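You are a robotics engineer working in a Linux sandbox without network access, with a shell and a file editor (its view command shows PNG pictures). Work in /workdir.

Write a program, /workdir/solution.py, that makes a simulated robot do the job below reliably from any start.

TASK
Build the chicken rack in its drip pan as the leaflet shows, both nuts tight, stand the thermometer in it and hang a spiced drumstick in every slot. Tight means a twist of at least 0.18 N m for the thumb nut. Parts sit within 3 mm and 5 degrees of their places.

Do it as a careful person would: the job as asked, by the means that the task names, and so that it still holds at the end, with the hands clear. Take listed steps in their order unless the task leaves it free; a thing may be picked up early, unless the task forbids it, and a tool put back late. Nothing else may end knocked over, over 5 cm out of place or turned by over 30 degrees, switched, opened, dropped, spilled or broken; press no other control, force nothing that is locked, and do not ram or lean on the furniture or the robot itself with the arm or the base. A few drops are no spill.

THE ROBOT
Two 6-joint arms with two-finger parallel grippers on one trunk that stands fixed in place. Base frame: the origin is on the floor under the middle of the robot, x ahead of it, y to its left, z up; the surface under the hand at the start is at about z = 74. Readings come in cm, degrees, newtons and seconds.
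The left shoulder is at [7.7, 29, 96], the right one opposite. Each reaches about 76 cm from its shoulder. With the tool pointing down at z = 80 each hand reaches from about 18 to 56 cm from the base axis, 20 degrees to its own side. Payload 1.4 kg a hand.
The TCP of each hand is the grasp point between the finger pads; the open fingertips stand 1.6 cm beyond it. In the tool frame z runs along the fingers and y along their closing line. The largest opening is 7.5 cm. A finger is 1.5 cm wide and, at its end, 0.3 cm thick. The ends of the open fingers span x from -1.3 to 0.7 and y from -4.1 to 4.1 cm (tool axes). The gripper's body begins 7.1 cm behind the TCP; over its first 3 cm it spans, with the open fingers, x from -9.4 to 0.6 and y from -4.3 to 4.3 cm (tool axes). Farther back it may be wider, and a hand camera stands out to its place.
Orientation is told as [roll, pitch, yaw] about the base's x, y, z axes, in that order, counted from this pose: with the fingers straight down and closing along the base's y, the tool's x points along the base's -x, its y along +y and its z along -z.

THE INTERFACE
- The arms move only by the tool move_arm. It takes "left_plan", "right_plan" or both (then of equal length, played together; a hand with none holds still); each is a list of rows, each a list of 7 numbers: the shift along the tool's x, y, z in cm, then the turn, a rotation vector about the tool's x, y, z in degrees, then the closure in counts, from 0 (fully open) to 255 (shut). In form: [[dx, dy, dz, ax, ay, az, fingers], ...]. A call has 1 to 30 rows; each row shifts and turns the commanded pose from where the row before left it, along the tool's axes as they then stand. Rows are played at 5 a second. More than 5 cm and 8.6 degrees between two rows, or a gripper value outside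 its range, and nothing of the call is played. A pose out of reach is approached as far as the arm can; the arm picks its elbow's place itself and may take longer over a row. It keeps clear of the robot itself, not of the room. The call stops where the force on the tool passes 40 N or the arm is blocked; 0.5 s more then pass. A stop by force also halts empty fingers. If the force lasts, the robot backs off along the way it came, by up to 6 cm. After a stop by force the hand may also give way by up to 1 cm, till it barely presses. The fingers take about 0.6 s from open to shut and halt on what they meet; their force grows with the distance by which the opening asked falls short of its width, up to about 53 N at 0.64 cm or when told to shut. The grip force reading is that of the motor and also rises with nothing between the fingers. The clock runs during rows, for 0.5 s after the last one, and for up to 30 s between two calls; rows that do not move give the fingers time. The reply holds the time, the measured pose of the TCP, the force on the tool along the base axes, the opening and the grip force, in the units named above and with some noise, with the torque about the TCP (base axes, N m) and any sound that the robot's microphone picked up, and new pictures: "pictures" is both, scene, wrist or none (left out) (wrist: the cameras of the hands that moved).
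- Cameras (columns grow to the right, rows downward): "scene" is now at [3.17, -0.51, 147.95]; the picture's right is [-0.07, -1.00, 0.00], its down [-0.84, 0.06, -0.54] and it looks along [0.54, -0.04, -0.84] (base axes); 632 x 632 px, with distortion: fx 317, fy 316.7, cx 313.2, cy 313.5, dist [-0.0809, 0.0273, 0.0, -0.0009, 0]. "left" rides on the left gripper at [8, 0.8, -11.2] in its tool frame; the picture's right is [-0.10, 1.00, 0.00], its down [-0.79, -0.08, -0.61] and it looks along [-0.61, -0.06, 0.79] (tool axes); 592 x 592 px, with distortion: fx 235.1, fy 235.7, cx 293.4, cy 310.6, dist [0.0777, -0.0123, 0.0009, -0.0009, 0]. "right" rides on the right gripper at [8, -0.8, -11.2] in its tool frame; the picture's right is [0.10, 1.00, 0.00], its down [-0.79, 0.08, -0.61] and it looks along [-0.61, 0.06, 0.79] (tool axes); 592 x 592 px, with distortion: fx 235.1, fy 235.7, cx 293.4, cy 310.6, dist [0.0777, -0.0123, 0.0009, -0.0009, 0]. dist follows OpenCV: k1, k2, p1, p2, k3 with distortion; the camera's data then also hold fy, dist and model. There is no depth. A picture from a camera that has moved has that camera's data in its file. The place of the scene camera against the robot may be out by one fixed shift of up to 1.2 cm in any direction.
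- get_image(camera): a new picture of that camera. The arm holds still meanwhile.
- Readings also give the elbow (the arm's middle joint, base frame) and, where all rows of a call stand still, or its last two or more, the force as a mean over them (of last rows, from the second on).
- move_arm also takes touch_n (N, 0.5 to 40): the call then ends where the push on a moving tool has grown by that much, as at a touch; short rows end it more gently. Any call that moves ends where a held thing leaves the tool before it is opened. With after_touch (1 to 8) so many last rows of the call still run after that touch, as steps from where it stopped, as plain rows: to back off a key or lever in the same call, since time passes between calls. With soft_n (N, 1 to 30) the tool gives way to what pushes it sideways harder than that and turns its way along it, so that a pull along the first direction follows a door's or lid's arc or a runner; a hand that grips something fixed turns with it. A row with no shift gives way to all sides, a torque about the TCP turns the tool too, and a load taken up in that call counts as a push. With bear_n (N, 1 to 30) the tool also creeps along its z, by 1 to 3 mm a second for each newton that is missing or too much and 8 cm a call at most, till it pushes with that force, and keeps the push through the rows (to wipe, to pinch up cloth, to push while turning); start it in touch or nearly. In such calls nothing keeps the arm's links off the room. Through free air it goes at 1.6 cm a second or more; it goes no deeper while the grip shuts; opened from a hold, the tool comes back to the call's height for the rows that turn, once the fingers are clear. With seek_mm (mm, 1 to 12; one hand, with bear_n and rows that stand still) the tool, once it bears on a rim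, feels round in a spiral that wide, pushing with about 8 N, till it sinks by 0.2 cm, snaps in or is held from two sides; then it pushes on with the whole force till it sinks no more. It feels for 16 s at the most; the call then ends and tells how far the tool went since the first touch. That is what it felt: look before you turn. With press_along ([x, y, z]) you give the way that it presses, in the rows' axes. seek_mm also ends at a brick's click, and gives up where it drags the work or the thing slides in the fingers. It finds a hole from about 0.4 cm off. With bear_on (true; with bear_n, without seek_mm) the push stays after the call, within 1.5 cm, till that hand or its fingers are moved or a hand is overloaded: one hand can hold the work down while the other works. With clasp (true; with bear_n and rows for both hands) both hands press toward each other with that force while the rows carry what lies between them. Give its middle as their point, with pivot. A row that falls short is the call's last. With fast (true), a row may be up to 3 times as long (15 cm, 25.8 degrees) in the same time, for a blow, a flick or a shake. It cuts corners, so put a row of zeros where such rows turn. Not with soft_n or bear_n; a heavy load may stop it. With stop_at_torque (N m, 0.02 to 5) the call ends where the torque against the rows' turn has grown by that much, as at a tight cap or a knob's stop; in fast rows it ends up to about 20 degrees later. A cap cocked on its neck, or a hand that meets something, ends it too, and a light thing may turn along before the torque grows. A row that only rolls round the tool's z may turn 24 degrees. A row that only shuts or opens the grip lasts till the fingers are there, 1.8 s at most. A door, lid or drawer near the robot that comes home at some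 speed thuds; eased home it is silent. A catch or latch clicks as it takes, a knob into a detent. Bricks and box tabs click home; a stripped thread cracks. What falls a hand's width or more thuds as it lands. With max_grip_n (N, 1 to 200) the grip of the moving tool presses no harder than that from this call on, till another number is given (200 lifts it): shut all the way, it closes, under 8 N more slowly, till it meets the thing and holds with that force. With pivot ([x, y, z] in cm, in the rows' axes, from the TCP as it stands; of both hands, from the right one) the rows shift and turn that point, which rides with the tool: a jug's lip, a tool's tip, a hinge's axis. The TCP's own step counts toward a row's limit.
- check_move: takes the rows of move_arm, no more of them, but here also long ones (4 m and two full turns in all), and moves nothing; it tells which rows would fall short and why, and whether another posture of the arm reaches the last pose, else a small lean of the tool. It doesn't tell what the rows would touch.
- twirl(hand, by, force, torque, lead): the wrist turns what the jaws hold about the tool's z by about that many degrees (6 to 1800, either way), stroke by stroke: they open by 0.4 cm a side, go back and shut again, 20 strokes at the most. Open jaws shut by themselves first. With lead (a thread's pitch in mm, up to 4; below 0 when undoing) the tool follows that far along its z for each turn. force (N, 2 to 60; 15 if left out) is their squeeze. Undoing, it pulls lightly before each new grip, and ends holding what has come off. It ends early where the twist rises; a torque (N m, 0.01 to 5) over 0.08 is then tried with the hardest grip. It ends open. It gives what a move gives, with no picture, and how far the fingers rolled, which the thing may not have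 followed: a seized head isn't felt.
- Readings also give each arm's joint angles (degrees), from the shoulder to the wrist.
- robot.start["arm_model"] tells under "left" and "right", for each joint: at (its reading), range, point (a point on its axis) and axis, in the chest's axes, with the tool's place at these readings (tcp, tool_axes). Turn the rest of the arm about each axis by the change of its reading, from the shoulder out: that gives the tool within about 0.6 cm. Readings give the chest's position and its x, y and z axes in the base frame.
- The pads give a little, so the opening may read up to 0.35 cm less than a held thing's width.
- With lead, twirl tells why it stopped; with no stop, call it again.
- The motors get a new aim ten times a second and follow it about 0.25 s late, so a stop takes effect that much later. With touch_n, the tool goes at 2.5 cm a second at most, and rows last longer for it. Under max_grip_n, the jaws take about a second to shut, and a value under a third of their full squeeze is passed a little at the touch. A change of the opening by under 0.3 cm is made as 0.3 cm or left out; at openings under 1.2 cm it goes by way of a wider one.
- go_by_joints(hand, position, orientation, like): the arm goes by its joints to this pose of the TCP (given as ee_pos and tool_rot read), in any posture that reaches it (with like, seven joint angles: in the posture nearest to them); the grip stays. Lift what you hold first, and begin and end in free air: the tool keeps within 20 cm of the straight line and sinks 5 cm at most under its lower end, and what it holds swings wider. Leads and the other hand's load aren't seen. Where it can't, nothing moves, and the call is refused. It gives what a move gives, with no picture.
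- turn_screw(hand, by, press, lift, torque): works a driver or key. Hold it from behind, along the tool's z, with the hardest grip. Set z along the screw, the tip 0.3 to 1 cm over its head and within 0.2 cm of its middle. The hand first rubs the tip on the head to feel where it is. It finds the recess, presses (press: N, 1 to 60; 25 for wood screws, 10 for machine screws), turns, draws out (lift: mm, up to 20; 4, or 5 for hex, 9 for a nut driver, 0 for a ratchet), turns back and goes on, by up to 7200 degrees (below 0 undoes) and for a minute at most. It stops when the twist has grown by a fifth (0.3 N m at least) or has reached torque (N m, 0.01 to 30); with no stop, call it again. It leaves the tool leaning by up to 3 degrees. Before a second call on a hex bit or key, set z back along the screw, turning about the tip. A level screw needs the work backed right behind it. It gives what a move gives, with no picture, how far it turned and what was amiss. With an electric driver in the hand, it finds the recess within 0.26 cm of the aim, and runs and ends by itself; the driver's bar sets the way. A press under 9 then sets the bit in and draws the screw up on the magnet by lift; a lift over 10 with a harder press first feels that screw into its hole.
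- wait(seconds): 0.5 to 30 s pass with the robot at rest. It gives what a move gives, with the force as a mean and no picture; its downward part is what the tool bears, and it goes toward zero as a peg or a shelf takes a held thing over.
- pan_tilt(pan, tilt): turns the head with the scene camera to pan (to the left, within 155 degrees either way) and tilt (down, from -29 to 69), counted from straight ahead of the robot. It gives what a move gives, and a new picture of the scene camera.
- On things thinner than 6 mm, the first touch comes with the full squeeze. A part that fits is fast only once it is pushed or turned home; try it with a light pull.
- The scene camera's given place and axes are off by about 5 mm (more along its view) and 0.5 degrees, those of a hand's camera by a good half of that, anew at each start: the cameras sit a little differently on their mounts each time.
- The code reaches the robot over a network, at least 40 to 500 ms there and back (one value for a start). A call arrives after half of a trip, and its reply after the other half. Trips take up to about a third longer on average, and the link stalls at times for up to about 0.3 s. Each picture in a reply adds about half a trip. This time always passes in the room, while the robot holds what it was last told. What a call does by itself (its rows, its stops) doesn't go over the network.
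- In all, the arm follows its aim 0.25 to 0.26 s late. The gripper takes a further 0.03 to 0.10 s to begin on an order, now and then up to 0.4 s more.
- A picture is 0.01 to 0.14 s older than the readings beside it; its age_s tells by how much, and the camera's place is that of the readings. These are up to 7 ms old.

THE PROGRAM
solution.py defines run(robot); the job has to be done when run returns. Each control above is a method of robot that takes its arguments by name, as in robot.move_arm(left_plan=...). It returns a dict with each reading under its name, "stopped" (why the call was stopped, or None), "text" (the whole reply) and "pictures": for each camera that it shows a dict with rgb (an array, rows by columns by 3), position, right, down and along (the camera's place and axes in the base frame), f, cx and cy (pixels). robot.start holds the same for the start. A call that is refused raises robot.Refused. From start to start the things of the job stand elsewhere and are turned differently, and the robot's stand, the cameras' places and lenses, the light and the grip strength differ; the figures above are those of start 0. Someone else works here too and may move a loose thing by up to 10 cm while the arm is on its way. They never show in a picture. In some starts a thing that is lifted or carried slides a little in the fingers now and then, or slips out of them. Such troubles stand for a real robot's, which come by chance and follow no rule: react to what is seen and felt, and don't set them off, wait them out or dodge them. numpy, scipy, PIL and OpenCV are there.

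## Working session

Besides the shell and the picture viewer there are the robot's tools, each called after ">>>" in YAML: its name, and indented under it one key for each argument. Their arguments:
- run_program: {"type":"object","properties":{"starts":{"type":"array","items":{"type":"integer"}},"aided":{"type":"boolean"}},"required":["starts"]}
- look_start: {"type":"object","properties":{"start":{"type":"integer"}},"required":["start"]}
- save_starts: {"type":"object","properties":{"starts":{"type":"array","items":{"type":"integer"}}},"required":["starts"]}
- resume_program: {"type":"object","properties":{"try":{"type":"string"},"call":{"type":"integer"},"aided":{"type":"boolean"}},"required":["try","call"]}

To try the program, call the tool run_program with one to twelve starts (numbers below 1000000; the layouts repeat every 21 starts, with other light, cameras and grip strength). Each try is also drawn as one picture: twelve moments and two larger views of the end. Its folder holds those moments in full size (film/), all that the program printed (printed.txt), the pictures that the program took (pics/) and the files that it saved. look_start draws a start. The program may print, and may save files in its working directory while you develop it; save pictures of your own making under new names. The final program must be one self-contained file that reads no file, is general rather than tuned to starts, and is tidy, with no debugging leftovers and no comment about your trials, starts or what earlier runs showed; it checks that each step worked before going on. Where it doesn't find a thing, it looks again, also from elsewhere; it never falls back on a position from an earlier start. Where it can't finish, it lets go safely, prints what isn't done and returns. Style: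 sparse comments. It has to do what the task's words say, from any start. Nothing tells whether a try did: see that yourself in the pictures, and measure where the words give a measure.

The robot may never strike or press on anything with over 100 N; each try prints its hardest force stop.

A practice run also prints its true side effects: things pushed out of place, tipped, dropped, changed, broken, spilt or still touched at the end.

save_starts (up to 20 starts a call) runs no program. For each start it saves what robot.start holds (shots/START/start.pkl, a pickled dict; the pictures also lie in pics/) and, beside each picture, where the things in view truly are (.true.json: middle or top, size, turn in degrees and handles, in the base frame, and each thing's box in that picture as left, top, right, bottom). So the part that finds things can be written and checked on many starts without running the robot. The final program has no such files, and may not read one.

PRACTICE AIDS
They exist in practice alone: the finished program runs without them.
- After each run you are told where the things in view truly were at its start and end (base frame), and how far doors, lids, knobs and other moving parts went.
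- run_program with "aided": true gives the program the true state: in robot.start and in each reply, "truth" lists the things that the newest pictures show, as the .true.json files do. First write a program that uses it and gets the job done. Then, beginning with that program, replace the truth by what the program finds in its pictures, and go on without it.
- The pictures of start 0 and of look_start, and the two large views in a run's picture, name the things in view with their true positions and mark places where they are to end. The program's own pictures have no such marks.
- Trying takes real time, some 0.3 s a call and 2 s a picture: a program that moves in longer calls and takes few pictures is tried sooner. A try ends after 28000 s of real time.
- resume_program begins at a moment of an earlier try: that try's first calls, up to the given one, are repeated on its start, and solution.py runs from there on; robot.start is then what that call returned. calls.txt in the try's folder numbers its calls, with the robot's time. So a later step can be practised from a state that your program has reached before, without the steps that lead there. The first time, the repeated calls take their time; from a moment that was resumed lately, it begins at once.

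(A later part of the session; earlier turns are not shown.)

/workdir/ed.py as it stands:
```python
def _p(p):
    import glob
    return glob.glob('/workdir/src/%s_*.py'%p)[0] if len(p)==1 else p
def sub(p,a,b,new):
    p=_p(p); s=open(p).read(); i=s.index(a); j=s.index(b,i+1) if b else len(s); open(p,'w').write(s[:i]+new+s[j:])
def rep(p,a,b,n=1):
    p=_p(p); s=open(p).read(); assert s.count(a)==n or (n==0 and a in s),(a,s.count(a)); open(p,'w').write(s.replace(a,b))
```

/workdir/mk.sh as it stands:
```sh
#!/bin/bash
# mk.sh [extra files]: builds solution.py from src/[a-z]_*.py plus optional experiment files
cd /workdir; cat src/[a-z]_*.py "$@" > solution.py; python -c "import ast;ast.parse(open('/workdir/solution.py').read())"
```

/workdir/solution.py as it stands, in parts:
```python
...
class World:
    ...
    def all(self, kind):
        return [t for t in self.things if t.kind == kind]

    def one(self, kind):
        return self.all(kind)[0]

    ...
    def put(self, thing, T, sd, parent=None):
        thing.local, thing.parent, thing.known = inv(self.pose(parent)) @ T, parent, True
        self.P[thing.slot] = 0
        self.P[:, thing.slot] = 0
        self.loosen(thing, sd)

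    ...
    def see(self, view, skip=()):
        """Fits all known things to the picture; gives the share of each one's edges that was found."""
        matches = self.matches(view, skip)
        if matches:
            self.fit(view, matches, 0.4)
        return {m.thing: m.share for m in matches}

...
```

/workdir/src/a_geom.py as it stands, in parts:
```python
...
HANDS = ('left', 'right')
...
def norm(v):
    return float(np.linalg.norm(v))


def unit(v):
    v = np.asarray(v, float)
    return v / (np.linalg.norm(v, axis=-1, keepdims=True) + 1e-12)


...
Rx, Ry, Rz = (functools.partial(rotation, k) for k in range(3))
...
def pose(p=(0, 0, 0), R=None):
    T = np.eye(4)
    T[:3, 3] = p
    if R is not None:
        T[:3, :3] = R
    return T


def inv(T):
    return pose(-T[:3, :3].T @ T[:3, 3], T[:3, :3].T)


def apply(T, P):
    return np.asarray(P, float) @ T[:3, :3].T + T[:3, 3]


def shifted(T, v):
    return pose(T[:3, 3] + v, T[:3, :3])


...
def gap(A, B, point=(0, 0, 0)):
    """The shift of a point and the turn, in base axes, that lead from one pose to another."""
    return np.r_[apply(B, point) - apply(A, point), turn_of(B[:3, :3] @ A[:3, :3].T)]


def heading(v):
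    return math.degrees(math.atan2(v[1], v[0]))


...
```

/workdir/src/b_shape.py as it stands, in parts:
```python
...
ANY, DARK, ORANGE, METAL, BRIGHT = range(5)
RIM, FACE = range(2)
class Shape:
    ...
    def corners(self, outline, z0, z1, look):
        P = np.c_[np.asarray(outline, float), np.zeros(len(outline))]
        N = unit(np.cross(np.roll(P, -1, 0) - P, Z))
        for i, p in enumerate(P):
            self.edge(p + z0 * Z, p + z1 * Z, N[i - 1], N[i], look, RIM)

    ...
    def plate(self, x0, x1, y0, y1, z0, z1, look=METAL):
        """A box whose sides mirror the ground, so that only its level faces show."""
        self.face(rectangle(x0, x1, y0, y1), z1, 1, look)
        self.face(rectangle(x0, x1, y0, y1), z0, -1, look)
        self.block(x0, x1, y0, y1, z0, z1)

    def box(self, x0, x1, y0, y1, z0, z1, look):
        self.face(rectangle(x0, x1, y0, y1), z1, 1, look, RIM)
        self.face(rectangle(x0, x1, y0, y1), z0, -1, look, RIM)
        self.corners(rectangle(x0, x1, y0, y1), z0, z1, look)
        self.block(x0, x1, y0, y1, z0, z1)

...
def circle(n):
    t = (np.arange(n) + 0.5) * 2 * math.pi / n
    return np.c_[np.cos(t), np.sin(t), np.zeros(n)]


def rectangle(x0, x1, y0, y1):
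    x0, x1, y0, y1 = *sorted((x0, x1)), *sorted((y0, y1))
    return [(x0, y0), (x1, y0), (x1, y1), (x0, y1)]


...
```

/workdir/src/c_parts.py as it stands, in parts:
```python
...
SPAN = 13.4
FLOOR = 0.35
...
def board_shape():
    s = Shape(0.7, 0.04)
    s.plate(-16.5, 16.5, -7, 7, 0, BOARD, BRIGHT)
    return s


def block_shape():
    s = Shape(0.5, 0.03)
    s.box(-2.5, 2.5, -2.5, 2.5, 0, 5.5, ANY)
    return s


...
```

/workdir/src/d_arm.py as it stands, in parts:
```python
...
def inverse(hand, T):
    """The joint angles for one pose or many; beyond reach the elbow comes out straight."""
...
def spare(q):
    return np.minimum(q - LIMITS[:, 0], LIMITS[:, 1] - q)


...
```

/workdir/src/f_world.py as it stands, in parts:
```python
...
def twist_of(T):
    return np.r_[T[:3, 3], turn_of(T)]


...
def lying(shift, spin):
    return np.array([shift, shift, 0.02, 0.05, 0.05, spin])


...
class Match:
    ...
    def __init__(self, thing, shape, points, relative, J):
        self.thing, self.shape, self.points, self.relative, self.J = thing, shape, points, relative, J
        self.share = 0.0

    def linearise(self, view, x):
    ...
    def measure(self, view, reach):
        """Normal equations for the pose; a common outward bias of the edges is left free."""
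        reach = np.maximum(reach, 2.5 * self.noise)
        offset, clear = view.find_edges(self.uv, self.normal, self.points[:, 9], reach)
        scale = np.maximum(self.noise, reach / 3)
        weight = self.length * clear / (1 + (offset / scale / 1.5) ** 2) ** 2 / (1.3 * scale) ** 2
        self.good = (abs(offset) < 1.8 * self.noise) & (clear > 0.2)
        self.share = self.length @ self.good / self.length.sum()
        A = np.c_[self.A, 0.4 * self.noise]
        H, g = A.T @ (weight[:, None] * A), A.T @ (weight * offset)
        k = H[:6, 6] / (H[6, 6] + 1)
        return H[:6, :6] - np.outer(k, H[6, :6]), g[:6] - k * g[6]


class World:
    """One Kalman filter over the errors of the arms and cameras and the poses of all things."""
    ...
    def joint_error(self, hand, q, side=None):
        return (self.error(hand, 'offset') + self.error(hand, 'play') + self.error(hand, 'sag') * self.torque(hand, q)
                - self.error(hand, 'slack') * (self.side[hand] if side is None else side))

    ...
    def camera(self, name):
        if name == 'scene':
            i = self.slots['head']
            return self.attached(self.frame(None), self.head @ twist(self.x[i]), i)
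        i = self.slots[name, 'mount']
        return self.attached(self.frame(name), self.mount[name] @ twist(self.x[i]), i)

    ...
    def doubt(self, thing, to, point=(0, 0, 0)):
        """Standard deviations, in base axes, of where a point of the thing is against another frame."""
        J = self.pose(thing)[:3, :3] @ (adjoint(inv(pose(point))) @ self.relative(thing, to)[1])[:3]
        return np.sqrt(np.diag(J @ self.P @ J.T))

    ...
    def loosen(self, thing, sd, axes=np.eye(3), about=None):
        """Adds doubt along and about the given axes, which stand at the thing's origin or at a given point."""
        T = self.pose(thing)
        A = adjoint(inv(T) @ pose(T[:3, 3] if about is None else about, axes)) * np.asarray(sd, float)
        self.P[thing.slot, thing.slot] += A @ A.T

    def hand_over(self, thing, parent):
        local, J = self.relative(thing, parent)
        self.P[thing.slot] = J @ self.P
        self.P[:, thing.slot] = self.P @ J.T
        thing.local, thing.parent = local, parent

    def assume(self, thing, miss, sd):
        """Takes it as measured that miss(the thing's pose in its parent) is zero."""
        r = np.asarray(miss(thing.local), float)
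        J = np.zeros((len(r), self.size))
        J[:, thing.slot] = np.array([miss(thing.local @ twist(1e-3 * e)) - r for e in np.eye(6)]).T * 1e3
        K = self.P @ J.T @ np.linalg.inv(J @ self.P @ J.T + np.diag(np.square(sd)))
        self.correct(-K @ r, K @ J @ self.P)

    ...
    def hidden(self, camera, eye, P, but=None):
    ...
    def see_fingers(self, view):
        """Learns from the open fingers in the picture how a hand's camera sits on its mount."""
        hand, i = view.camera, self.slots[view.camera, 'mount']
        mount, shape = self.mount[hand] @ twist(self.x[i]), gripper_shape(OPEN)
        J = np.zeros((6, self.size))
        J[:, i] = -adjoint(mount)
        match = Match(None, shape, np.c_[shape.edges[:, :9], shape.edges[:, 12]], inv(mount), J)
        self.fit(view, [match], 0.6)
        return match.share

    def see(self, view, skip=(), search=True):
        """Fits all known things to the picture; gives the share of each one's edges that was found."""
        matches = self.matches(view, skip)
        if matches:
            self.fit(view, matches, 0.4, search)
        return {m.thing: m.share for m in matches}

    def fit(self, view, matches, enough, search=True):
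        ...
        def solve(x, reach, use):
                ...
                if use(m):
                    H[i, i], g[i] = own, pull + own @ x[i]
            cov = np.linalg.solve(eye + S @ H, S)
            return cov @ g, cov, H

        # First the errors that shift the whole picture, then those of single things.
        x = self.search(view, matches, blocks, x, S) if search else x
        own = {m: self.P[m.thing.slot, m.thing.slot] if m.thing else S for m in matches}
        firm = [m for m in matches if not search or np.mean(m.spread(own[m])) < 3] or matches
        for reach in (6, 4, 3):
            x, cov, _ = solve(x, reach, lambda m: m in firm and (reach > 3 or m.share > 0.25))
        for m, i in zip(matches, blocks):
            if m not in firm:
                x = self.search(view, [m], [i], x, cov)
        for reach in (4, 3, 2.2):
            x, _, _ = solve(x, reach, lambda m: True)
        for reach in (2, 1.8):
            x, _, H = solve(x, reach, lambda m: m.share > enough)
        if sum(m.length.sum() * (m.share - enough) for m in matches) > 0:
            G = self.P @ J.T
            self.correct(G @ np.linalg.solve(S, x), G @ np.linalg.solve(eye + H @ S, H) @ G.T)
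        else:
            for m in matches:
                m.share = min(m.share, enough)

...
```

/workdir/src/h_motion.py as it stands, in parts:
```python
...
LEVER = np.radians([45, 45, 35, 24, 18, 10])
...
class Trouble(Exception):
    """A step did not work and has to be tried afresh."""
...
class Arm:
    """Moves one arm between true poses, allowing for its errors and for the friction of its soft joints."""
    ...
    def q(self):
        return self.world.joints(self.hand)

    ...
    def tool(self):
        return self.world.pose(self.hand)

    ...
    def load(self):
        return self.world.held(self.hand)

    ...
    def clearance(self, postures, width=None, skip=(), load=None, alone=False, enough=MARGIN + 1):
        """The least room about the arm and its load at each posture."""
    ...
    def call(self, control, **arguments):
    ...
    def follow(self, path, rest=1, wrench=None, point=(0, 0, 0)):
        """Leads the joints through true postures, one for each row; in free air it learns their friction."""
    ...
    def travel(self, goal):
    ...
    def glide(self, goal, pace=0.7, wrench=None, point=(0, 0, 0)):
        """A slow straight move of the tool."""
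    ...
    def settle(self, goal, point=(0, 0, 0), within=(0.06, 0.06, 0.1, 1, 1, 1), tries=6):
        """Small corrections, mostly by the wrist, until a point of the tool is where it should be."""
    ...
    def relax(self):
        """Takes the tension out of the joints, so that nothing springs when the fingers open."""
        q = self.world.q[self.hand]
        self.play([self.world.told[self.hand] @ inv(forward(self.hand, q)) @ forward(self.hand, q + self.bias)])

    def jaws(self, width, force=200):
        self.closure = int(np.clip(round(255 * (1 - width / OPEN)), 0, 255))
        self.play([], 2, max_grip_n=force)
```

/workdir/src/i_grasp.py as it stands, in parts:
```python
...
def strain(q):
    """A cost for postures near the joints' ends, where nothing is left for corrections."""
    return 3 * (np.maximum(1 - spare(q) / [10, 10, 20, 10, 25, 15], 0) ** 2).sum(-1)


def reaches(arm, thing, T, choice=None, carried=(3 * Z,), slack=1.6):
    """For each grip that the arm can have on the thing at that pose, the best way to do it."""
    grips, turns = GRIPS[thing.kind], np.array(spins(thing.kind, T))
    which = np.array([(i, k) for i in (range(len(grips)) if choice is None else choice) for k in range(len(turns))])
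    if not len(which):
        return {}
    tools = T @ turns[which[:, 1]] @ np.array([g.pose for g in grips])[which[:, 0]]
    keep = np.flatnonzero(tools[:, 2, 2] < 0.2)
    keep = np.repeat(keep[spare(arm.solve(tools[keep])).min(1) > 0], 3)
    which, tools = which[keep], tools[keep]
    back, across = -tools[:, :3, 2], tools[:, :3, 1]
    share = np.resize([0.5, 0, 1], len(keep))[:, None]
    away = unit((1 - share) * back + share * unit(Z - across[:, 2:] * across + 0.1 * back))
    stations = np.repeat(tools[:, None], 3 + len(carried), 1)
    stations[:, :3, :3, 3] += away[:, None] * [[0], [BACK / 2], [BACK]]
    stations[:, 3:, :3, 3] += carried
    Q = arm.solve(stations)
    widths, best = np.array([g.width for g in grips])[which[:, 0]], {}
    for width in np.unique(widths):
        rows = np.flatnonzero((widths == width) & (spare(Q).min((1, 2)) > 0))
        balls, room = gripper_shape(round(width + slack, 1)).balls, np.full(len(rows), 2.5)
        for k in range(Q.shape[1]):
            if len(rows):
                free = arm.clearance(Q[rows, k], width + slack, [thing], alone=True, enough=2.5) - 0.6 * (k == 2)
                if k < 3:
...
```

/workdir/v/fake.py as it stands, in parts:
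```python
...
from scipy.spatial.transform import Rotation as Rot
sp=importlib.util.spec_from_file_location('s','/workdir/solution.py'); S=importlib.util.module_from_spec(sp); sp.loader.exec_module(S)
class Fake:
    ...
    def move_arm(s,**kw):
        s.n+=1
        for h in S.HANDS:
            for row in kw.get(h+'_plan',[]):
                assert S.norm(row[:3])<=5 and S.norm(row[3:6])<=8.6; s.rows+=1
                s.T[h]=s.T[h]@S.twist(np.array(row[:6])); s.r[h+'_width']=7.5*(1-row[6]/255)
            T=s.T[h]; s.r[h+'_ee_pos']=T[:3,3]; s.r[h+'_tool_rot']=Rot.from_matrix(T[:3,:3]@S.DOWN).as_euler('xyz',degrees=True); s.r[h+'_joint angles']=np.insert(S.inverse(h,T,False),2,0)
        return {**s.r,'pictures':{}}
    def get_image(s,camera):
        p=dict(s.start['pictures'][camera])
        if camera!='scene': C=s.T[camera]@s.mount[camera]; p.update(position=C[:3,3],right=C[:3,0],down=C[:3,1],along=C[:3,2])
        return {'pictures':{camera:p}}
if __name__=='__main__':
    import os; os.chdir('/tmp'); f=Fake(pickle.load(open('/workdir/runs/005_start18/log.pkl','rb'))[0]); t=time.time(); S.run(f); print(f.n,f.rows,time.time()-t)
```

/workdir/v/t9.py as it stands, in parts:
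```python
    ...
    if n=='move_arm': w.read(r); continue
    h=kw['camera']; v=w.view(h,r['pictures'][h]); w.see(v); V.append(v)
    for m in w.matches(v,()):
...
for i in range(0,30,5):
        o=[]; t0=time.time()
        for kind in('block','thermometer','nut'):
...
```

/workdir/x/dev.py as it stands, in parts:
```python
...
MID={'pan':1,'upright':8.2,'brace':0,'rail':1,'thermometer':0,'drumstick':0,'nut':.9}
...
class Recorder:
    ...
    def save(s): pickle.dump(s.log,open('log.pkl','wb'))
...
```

```bash
cd /workdir/v
cat > py <<'E'
#!/bin/bash
ulimit -v 2500000; export OMP_NUM_THREADS=1 OPENBLAS_NUM_THREADS=1 OPENCV_FOR_THREADS_NUM=1; exec timeout ${T:-400} python -u "$@"
E
chmod +x py; sed -i 's/w.see(v); V.append(v)/w.see(v); v.maps.clear(); V.append(v)/; s/^        o=\[\]; t0=time.time()/        o=[]; t0=time.time(); [v.maps.clear() for v in V]/' t9.py; T=200 ./py t9.py 18 > /tmp/o1 2>&1 & T=200 ./py t9.py 39; wait; cat /tmp/o1 | head -8
```

```text
{('board', 186, 0, 1): 0.01, ('board', 186, 0, -1): 0.51, ('board', 186, 1, 1): -0.01, ('board', 186, 1, -1): 0.01, ('board', 192, 0, 1): 0.48, ('board', 192, 0, -1): 0.01, ('board', 192, 1, 1): 0.0, ('board', 192, 1, -1): 0.02, ('block', 198, 0, 1): -0.0, ('block', 198, 0, -1): -0.01, ('block', 198, 1, 1): 0.01, ('block', 198, 1, -1): 0.01} [array([ 40.76, -25.68,  74.03]), array([38.14, 18.47, 74.04]), array([ 49.98, -40.98,  73.99])]
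5s bl 0.26(24,-16) 0.24(41,-16) | th 0.61(64,-45) 0.45(24,-25) | nu 0.79(35,-40) 0.36(31,14) 0.35(39,15)
5s bl 0.22(25,-12) 0.21(34,-12) | th 0.69(64,-45) 0.34(20,5) | nu 0.35(28,-21) 0.34(41,-21) 0.31(19,2)
6s bl 0.39(59,-39) 0.27(17,-20) | th 0.65(64,-45) 0.25(69,-45) | nu 0.43(48,-21) 0.40(54,-21) 0.35(41,-21)
5s bl 0.20(24,-16) 0.18(31,-36) | th 0.24(24,-24) 0.18(20,-9) | nu 0.71(36,-40) 0.26(28,-22) 0.24(53,-21)
5s bl 0.31(32,-36) 0.30(50,-41) | th 0.71(64,-45) 0.23(36,-44) | nu 0.51(36,-40) 0.31(28,-23) 0.31(25,15)
5s bl 0.35(49,-44) 0.21(34,-16) | th 0.74(64,-45) 0.27(20,38) | nu 0.72(56,-44) 0.59(35,-40) 0.35(32,15)
{('board', 186, 0, 1): 0.02, ('board', 186, 0, -1): 0.51, ('board', 186, 1, 1): 0.01, ('board', 186, 1, -1): 0.03, ('board', 192, 0, 1): 0.49, ('board', 192, 0, -1): 0.02, ('board', 192, 1, 1): 0.02, ('board', 192, 1, -1): 0.03, ('block', 198, 0, 1): -0.01, ('block', 198, 0, -1): -0.01, ('block', 198, 1, 1): 0.0, ('block', 198, 1, -1): 0.01} [array([ 40.75, -25.65,  74.04]), array([38.14, 18.45, 74.04]), array([ 49.97, -40.95,  73.99])]
5s bl 0.27(17,-45) 0.25(25,-16) | th 0.60(64,-45) 0.42(24,-26) | nu 0.76(36,-40) 0.37(32,14) 0.33(39,15)
5s bl 0.27(53,-43) 0.26(19,-41) | th 0.65(64,-45) 0.37(20,5) | nu 0.35(41,-21) 0.33(35,-40) 0.29(54,-21)
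5s bl 0.37(59,-39) 0.25(19,-2) | th 0.61(64,-45) 0.40(24,-23) | nu 0.40(48,-21) 0.40(55,-21) 0.34(56,-44)
5s bl 0.18(24,-15) 0.17(36,-15) | th 0.27(85,25) 0.25(54,13) | nu 0.70(36,-40) 0.29(54,-21) 0.28(28,-22)
5s bl 0.27(51,-42) 0.26(35,-14) | th 0.70(64,-45) 0.25(36,-43) | nu 0.46(36,-40) 0.31(25,15) 0.26(42,-21)
5s bl 0.35(49,-44) 0.21(35,-14) | th 0.73(64,-45) 0.37(56,4) | nu 0.69(56,-44) 0.58(36,-40) 0.39(32,15)
```

```bash
cd /workdir; python - <<'E'
from ed import *
rep('c',"-16.5, 16.5, -7, 7","-16.75, 16.75, -7, 7")
rep('c',"    s.box(-2.5, 2.5, -2.5, 2.5, 0, 5.5, ANY)\n","""    s.face(rectangle(-2.5, 2.5, -2.5, 2.5), 0, -1, ANY, RIM)
    s.corners(rectangle(-2.5, 2.5, -2.5, 2.5), 0, 5.5, ANY)
    s.plate(-2.5, 2.5, -2.5, 2.5, 0, 5.5, BRIGHT)
""")
rep('f',"        self.share = self.length @ self.good / self.length.sum()\n","""        ways = self.length[:, None] * (self.normal @ circle(16)[:8, :2].T) ** 2
        self.share = self.length @ self.good / self.length.sum()
        self.firm = min(self.share, 0.1 + ((self.good @ ways + 0.7) / (ways.sum(0) + 0.7)).min())
""")
rep('f',"        self.share = 0.0\n","        self.share = self.firm = 0.0\n")
rep('f',"return {m.thing: m.share for m in matches}","return {m.thing: m.firm for m in matches}")
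rep('f',"m.share = min(m.share, enough)","m.firm = min(m.firm, enough)")
rep('f',"        return match.share\n","        return match.firm\n")
rep('f',"lambda m: m.share > enough)","lambda m: m.firm > enough)")
rep('f',"        firm = [m for m","        steady = [m for m"); rep('f',"m in firm and","m in steady and"); rep('f',"m not in firm","m not in steady")
rep('i','''def reaches(arm, thing, T, choice=None, carried=(3 * Z,), slack=1.6):
    """For each grip that the arm can have on the thing at that pose, the best way to do it."""
''','''def reaches(arm, thing, way, slack, choice=None):
    """For each grip with which the arm can lead the thing along a way and let go at its end, how best to do it."""
    T, carried = way[-1], np.array(way[:-1]) @ inv(way[-1])
''')
rep('i',"    stations[:, 3:, :3, 3] += carried\n","    stations[:, 3:] = carried @ stations[:, 3:]\n")
E
cat > src/j_work.py <<'E'

# ---------------------------------------------------------------- looking, taking and putting down

PARK = np.array([-50, -10, 100, 70, 90, 0.0])
SEEN = 0.5
PAD = (0, 0, 0.8)
Hop = collections.namedtuple('Hop', 'arm grip take give way')


class Worker:
    def __init__(self, robot):
        self.robot = robot
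        self.world = World(robot.start)
        self.arms = {h: Arm(robot, self.world, h) for h in HANDS}
        self.pan = self.world.one('pan')
        self.views = collections.deque(maxlen=5)

    def picture(self, camera):
        self.views.append(self.world.view(camera, self.robot.get_image(camera=camera)['pictures'][camera]))
        return self.views[-1]

    def look(self, camera):
        return self.world.see(self.picture(camera))

    def park(self, arm):
        if norm((arm.q - PARK) * LEVER) > 5:
            arm.travel(PARK)

    def nearer(self, point):
        return self.arms['left' if point[1] > 0 else 'right']

    def face(self, arm, points, near, far, lowest=35, unlike=None):
        """Brings a hand's camera to where it sees the points, if possible not along a given direction."""
        world, rng, n = self.world, self.world.rng, 4000
        points = np.reshape(points, (-1, 3))
        A = Rz(rng.uniform(0, 360, n)) @ Ry(rng.uniform(90 + lowest, 175, n)) @ Rz(rng.uniform(0, 360, n))
        distance, aside = rng.uniform(near, far, n), rng.uniform(-25, 25, n)
        eyes = points.mean(0) - distance[:, None] * A[:, :, 2]
        T = np.tile(np.eye(4), (n, 1, 1))
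        T[:, :3, :3] = A @ Rx(aside) @ Ry(rng.uniform(5, 25, n))
        T[:, :3, 3] = eyes - T[:, :3, :3] @ world.mount[arm.hand][:3, 3]
        Q = arm.solve(T)
        cost = 2 * distance / near + strain(Q) + np.linalg.norm((Q - arm.q) * LEVER, axis=1) / 60 + abs(aside) / 80
        if unlike is not None:
            cost += 2.5 * (A[:, :, 2] @ unit(unlike)) ** 2
        best = [i for i in np.argsort(cost) if spare(Q[i]).min() > 2][:250]
        options = []
        for i in np.array(best)[arm.clearance(Q[best], load=arm.load) > 2.5][:40] if best else ():
            there = copy.copy(world)
            there.q = {**world.q, arm.hand: Q[i] - world.joint_error(arm.hand, Q[i])}
            options.append((cost[i] + 8 * there.hidden(arm.hand, eyes[i], points + 2.2 * unit(eyes[i] - points)).mean(), i))
        if not options:
            raise Trouble('no place to look from')
        arm.travel(Q[min(options)[1]])

    def accept(self, things, found, least):
        """Gives the best poses that were found to things of one kind that are still missing."""
        world = self.world
        for score, T in found:
            missing = [t for t in things if not t.known]
            apart = [norm(T[:3, 3] - world.pose(t)[:3, 3]) for t in world.all(things[0].kind) if t.known]
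            if missing and score > least and min(apart, default=99) > {'board': 20, 'nut': 2.5}.get(things[0].kind, 4):
                world.put(missing[0], T, lying(1.0, 4))

    def survey(self):
        world = self.world
        for arm in self.arms.values():
            world.see_fingers(world.view(arm.hand, self.robot.start['pictures'][arm.hand]))
        for arm in self.arms.values():
            arm.travel(np.r_[min(arm.q[0], 25), PARK[1:]])
            arm.travel(PARK)
        view = world.view('scene', self.robot.pan_tilt(pan=-4, tilt=60)['pictures']['scene'])
        self.views.append(view)
        for kind in ('table', 'leaflet', 'board', 'drumstick', 'pan', 'rail', 'brace', 'upright'):
            things = world.all(kind)
            found = find(world, [view], things[0], (55, 0), 25 if kind == 'table' else 65, count=6 + len(things))
            self.accept(things, found, 0.2 if kind == 'table' else 0.45)
        world.see(view, search=False)
        for kind in ('rail', 'brace', 'pan'):
            self.face(self.arms['left'], world.pose(world.one(kind))[:3, 3] + 2 * Z, 28, 40, 50)
            self.look('left')
        self.park(self.arms['left'])
        self.views.append(view)
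        edge = world.pose(world.one('table'))[:3, 3] - [35, 0, -2]
        for x, y in ((15, -5), (10, -38), (28, -42), (42, -35)):
            self.face(self.arms['right'], edge + [x, y, 0], 28, 45, 40)
            self.look('right')
        for kind in ('block', 'thermometer', 'nut'):
            self.accept(world.all(kind), find(world, self.views, world.one(kind), (55, 0), 65), 0.3 if kind == 'block' else 0.5)
        world.see(self.views[-1], search=False)

    def confirm(self, camera, thing):
        if self.look(camera).get(thing, 1) < SEEN:
            raise Trouble('the %s is not where it was' % thing.kind)

    def options(self, thing, way, slack):
        return {(arm, i): reach for arm in self.arms.values() for i, reach in reaches(arm, thing, way, slack).items()}

    def plan(self, thing, way):
        now, grips = self.world.pose(thing), GRIPS[thing.kind]
        start, end = self.options(thing, [shifted(now, 3 * Z), now], 1.6), self.options(thing, way, 1.0)
        both = [(start[k].cost + end[k].cost + grips[k[1]].cost, k) for k in start if k in end]
        if not both:
            raise Trouble('no grip on the %s' % thing.kind)
        key = min(both, key=lambda b: b[0])[1]
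        return Hop(key[0], grips[key[1]], start[key], end[key], way)

    def take(self, thing, hop, force=200):
        world, arm = self.world, hop.arm

        def target(back):
            return shifted(world.pose(thing) @ hop.take.spin @ hop.grip.pose, back * hop.take.away)

        self.park(self.arms[arm.other])
        arm.jaws(hop.grip.width + 1.6)
        arm.travel(arm.solve(target(BACK)))
        self.confirm(arm.hand, thing)
        arm.glide(target(2.2))
        arm.settle(target(2.2), PAD, (0.2, 0.2, 0.3, 2, 2, 2))
        self.confirm(arm.hand, thing)
        arm.glide(target(0))
        arm.settle(target(0), PAD, (0.12, 0.12, 0.12, 1, 1, 1))
        self.confirm(arm.hand, thing)
        arm.jaws(0, force)
        if not -0.55 < arm.width - hop.grip.width < 0.3:
            self.let_go(hop, hop.take.away)
            raise Trouble('missed the %s' % thing.kind)
        world.hand_over(thing, arm.hand)
        world.loosen(thing, (0.04, 0.15, 0.04, 1, 0.5, 1), arm.tool[:3, :3], apply(arm.tool, PAD))
        middle = apply(hop.take.spin @ hop.grip.pose, PAD)
        world.assume(thing, lambda T: apply(T, middle)[1:2], [0.04])
        arm.glide(shifted(arm.tool, 3 * Z))

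    def let_go(self, hop, away, parent=None):
        arm, thing = hop.arm, hop.arm.load
        arm.relax()
        if thing:
            self.world.hand_over(thing, parent)
        arm.jaws(max(hop.grip.width, arm.width) + 1.0)
        arm.glide(shifted(arm.tool, BACK * away))

    def watch(self, arm, cameras, slid):
        """Looks at what a hand holds, which may have slid in the fingers by about so much."""
        thing = arm.load
        self.world.loosen(thing, slid * np.array([1, 0.1, 1, 2, 12, 2]), arm.tool[:3, :3], apply(arm.tool, PAD))
        return max(self.look(camera).get(thing, 0) for camera in cameras)

E
cat > x/e1.py <<'E'

class Job(Worker):
    def aim(self, hop, T):
        return T @ hop.give.spin @ inv(hop.take.spin) @ inv(hop.arm.load.local)

    def miss(self, hop, T):
        return gap(T @ hop.give.spin @ inv(hop.take.spin), self.world.pose(hop.arm.load))

    def lower(self, hop, goal, entry, cameras, within, tip=(0, 0, 0)):
        arm, thing = hop.arm, hop.arm.load
        for attempt in range(4):
            arm.glide(self.aim(hop, shifted(goal(), (entry + 0.7) * Z)))
            for k in range(4):
                self.watch(arm, cameras, 0.02)
                over = shifted(goal(), (entry + 0.3) * Z)
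                say('  over', self.miss(hop, over), 'doubt', self.world.doubt(thing, self.pan))
                if k and (abs(self.miss(hop, over)) < 1.5 * np.array(within)).all():
                    break
                arm.settle(self.aim(hop, over), apply(thing.local, tip), within)
            for k in range(9):
                offset = 0.04 * k * Rz(100 * k) @ X
                high = self.miss(hop, goal())[2]
                arm.glide(self.aim(hop, shifted(goal(), offset + max(high - 0.7, -0.3) * Z)), 0.4, np.zeros(6))
                say('  down', self.miss(hop, goal()), arm.force)
                if self.miss(hop, goal())[2] < 0.15:
                    return
        raise Trouble('did not go in')

    def helper(self, arm, points):
        other = self.arms[arm.other]
        self.face(other, points, 16, 35, 15, np.reshape(points, (-1, 3)).mean(0) - self.world.camera(arm.hand)[0][:3, 3])
        return [arm.hand, other.hand]

    def upright(self, thing, end):
        w = self.world
        x = end * SPAN * np.sign(w.pose(self.pan)[0, 0])
        goal = lambda: w.pose(self.pan) @ pose((x, 0, FLOOR))
        hop = self.plan(thing, [shifted(goal(), 3 * Z), goal()]); arm = hop.arm
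        self.take(thing, hop)
        arm.travel(arm.solve(self.aim(hop, shifted(goal(), 3 * Z))))
        cameras = self.helper(arm, apply(goal(), [(0, y, 1) for y in (-4, 4)]))
        self.watch(arm, cameras, 0.2)
        self.lower(hop, goal, 0.65, cameras, (0.07, 0.07, 0.12, 0.8, 1, 0.5))
        for f in (4, 10, 0):
            arm.follow([arm.q] * 2, 2, np.array([0, 0, -f, 0, 0, 0.]), thing.local[:3, 3]); say('press', f, self.miss(hop, goal()), arm.force)
        self.watch(arm, cameras, 0.02)
        self.let_go(hop, hop.give.away, self.pan)
        w.loosen(thing, (0.1, 0.1, 0.1, 1, 1, 1)); [self.look(c) for c in cameras]
        say('seated', twist_of(thing.local))

def run(robot):
    r = Recorder(robot); j = Job(r); instrument(j, r)
    try:
        j.survey(); report(j.world, r.start.get('truth'))
        U = sorted(j.world.all('upright'), key=lambda t: -t.local[0, 3])
        j.upright(U[0], 1); j.upright(U[1], -1)
    except Exception: say(traceback.format_exc()); print(traceback.format_exc()[-300:])
    r.save()
E
cat >> x/dev.py <<'E'
LOG=open('dbg.txt','w'); REC=[]
def say(*a):
    print('%4d'%(len(REC[0].log)-1 if REC else 0),*a,file=LOG,flush=True)
def off(w,t,truth):
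    T=w.pose(t); c=[U for k,U in map(true_pose,truth or []) if k==t.kind]
    if not c: return None
    m=[0,0,MID[t.kind]]; return min((apply(T,m)-apply(U,m) for U in c),key=norm)
def report(w,truth):
    for t in w.things:
        if t.kind!='drumstick' or not t.known: say('  ',t.kind,t.known and (w.pose(t)[:3,3],round(heading(w.pose(t)[:,0])),off(w,t,truth)))
def instrument(j,r):
    REC.append(r); w=j.world; see=w.see
    def see2(view,*a,**k):
        h=view.camera if view.camera!='scene' else 'left'; A=w.pose(h); s=see(view,*a,**k); held=[t for t in w.things if t.known and t.parent in HANDS]
        say('see',view.camera[0],'inn%.2f'%norm(gap(A,w.pose(h))[:3]),' '.join('%s%d'%(t.kind[:2],min(9,v*10)) for t,v in s.items() if t.kind not in('drumstick','board','leaflet') or t in held),'d'+''.join('%d'%min(9,v*10) for t,v in s.items() if t.kind=='drumstick'),*[off(w,t,r.last.get('truth')) for t in held])
        r.log[-1][2]['world']=([(t.known,t.parent if not isinstance(t.parent,Thing) else w.things.index(t.parent),t.local) for t in w.things],w.x.copy(),view.readings)
        return s
    w.see=see2
    plan=j.plan
    def plan2(thing,*a,**k):
        t0=time.time(); hop=plan(thing,*a,**k); T=w.pose(thing)@hop.take.spin@hop.grip.pose; U=hop.way[-1]@hop.give.spin@hop.grip.pose
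        say('PLAN',thing.kind,'%.0fs'%(time.time()-t0),hop.arm.hand,'w',hop.grip.width,'at',T[:3,3].round(),'q',hop.arm.solve(T).round(),'to',U[:3,3].round(),'q',hop.arm.solve(U).round(),'cost %.1f %.1f'%(hop.take.cost,hop.give.cost)); return hop
    j.plan=plan2
    for a in j.arms.values():
        def wrap_(a=a,jaws=a.jaws,call=a.call):
            def jaws2(*x,**k): jaws(*x,**k); x[0]==0 and say('jaws',x,a.width,a.reply[a.hand+'_grasp_force'])
            def call2(*x,**k):
                s=call(*x,**k); extra=[l for l in a.reply['text'].split('\n') if not l.startswith(('left_','right_','time','chest','head','left joints','right joints'))]
                if extra or s: say('TEXT',s,extra)
                return s
            a.jaws=jaws2; a.call=call2
        wrap_()
    global find
    f0=find
    def find2(w,views,thing,*a,**k):
        t0=time.time(); f=f0(w,views,thing,*a,**k); g=[]
        for s,T in f:
            if all(norm(T[:3,3]-U[:3,3])>4 for _,U in g): g.append((s,T))
        say('find',thing.kind,'%.0fs'%(time.time()-t0),' '.join('%.2f(%.0f,%.0f)'%(s,T[0,3],T[1,3]) for s,T in g[:len(w.all(thing.kind))+2][-4:])); return f
    find=find2
E
./mk.sh x/dev.py x/e1.py; python - <<'E'
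import sys; sys.path.insert(0,'/workdir')
from ed import *
rep('/workdir/v/fake.py',"np.insert(S.inverse(h,T,False),2,0)","np.insert(S.inverse(h,T),2,0)")
rep('/workdir/v/fake.py',"    def get_image(","    def pan_tilt(s,**k): return s.get_image('scene')\n    def get_image(")
rep('/workdir/v/fake.py',"s.r[h+'_width']=7.5*(1-row[6]/255)","s.r[h+'_width']=7.5*(1-row[6]/255) if row[6]<255 else S.HOP.grip.width")
sub('/workdir/v/fake.py',"if __name__",None,'''if __name__=='__main__':
    f=Fake(pickle.load(open('/workdir/shots/%s/start.pkl'%sys.argv[1],'rb'))); t=time.time()
    S.World.see=lambda w,v,*a,**k:{t:1. for t in w.things}
    take=S.Worker.take
    def take2(s,thing,hop,*a,**k): S.HOP=hop; return take(s,thing,hop,*a,**k)
    S.Worker.take=take2; f0=S.find; S.find=lambda w,V,*a,**k:f0(w,[w.view('scene',f.start['pictures']['scene'])],*a,**k)
    S.run(f); print(f.n,f.rows,time.time()-t)
''')
rep('/workdir/v/fake.py',"sp=importlib","import os; os.chdir('/tmp')\nsp=importlib")
E
T=200 v/py v/fake.py 3; grep -v ' see ' /tmp/dbg.txt | cut -c1-200 | head -60
```

```text
81 550 15.575098514556885
   5 find table 0s 0.30(58,-7) 0.22(58,-12) 0.22(63,-7)
   5 find leaflet 2s 0.79(67,2) 0.51(91,-44) 0.47(28,-23)
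   5 find board 3s 0.89(46,14) 0.89(45,-29) 0.58(34,-28)
   5 find drumstick 1s 1.01(59,13) 0.91(58,-30) 0.66(46,10) 0.65(32,10)
   5 find pan 1s 0.77(44,-10) 0.46(51,-10) 0.39(35,-9)
   5 find rail 1s 0.72(43,29) 0.47(38,30) 0.42(47,29)
   5 find brace 1s 0.97(48,39) 0.78(43,39) 0.74(54,40)
   5 find upright 1s 0.65(39,-46) 0.64(33,-46)
  22 find block 0s 0.27(54,-45) 0.19(31,4) 0.10(75,44)
  22 find thermometer 1s 0.30(89,-27) 0.23(89,-34) 0.22(90,-43)
  22 find nut 0s 0.42(49,-51) 0.22(57,-7) 0.21(30,-13) 0.20(57,-14)
  22    pan (array([43.63, -9.94, 74.  ]), -3, None)
  22    upright (array([ 39.18, -45.52,  74.  ]), -2, None)
  22    upright (array([ 32.81, -46.43,  74.  ]), 12, None)
  22    brace (array([47.87, 39.29, 74.6 ]), 3, None)
  22    rail (array([42.51, 29.32, 74.  ]), -3, None)
  22    nut False
  22    nut False
  22    thermometer False
  22    board (array([45.63, 13.72, 74.  ]), -3, None)
  22    board (array([ 44.72, -29.17,  74.  ]), -5, None)
  22    block False
  22    leaflet (array([67.26,  1.64, 74.  ]), -8, None)
  22    table (array([58.02, -6.68, 74.  ]), 0, None)
  22 PLAN upright 0s right w 4.0 at [ 39. -46.  89.] q [-29.   7. 121.  23.  76. -23.] to [ 57. -11.  89.] q [ 23.  46.  63.  42. 104.  23.] cost 0.5 0.6
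  43 jaws (0, 200) 4.0 0.1
  54   over [ 0.7   0.07  0.85  0.3  -1.09  0.09] doubt [1.77 2.01 0.66]
  59   over [ 0.06  0.05  0.12  0.1  -0.   -0.1 ] doubt [1.77 1.99 0.65]
  60   down [ 0.56  0.15  1.    0.24 -1.06  0.23] [0.7 0.1 0. ]
  61   down [ 0.22  0.17  0.64  0.26 -0.49 -0.06] [0.7 0.1 0. ]
  62   down [ 0.38 -0.05  0.17  0.12 -0.64  0.1 ] [0.7 0.1 0. ]
  63   down [ 0.21 -0.02 -0.06  0.18 -0.32 -0.07] [0.7 0.1 0. ]
  64 press 4 [-2.31 -0.84 -2.25 -1.23  4.    0.15] [0.7 0.1 0. ]
  65 press 10 [-7.72 -2.54 -6.48 -3.93 12.92  0.43] [0.7 0.1 0. ]
  66 press 0 [-7.72 -2.53 -6.48 -3.93 12.92  0.43] [0.7 0.1 0. ]
  73 seated [ 5.72 -3.08 -6.05 -4.68 12.88  0.37]
  73 PLAN upright 0s right w 2.2 at [ 33. -46.  81.] q [-21.  47.  88.  66. 103. -30.] to [31. -9. 81.] q [30. 47. 86. 67. 77. 30.] cost 0.5 0.7
  87 jaws (0, 200) 2.2 0.1
  98   over [-0.33 -0.09  0.72 -0.02  0.72  0.01] doubt [1.64 1.77 0.54]
 103   over [-0.05 -0.02  0.04 -0.04  0.05 -0.02] doubt [1.64 1.76 0.54]
 104   down [-0.1  -0.07  0.41 -0.07  0.2   0.08] [0.7 0.1 0. ]
 105   down [-0.13  0.01 -0.16 -0.08  0.24 -0.07] [0.7 0.1 0. ]
 106 press 4 [ 0.69 -0.01 -1.29 -0.21 -1.62  0.31] [0.7 0.1 0. ]
 107 press 10 [ 2.6  -0.27 -3.99 -1.01 -6.02  1.22] [0.7 0.1 0. ]
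 108 press 0 [ 2.6  -0.27 -3.98 -1.01 -6.01  1.22] [0.7 0.1 0. ]
 115 seated [-10.69  -0.1   -3.69  -0.59  -6.26   1.24]
```

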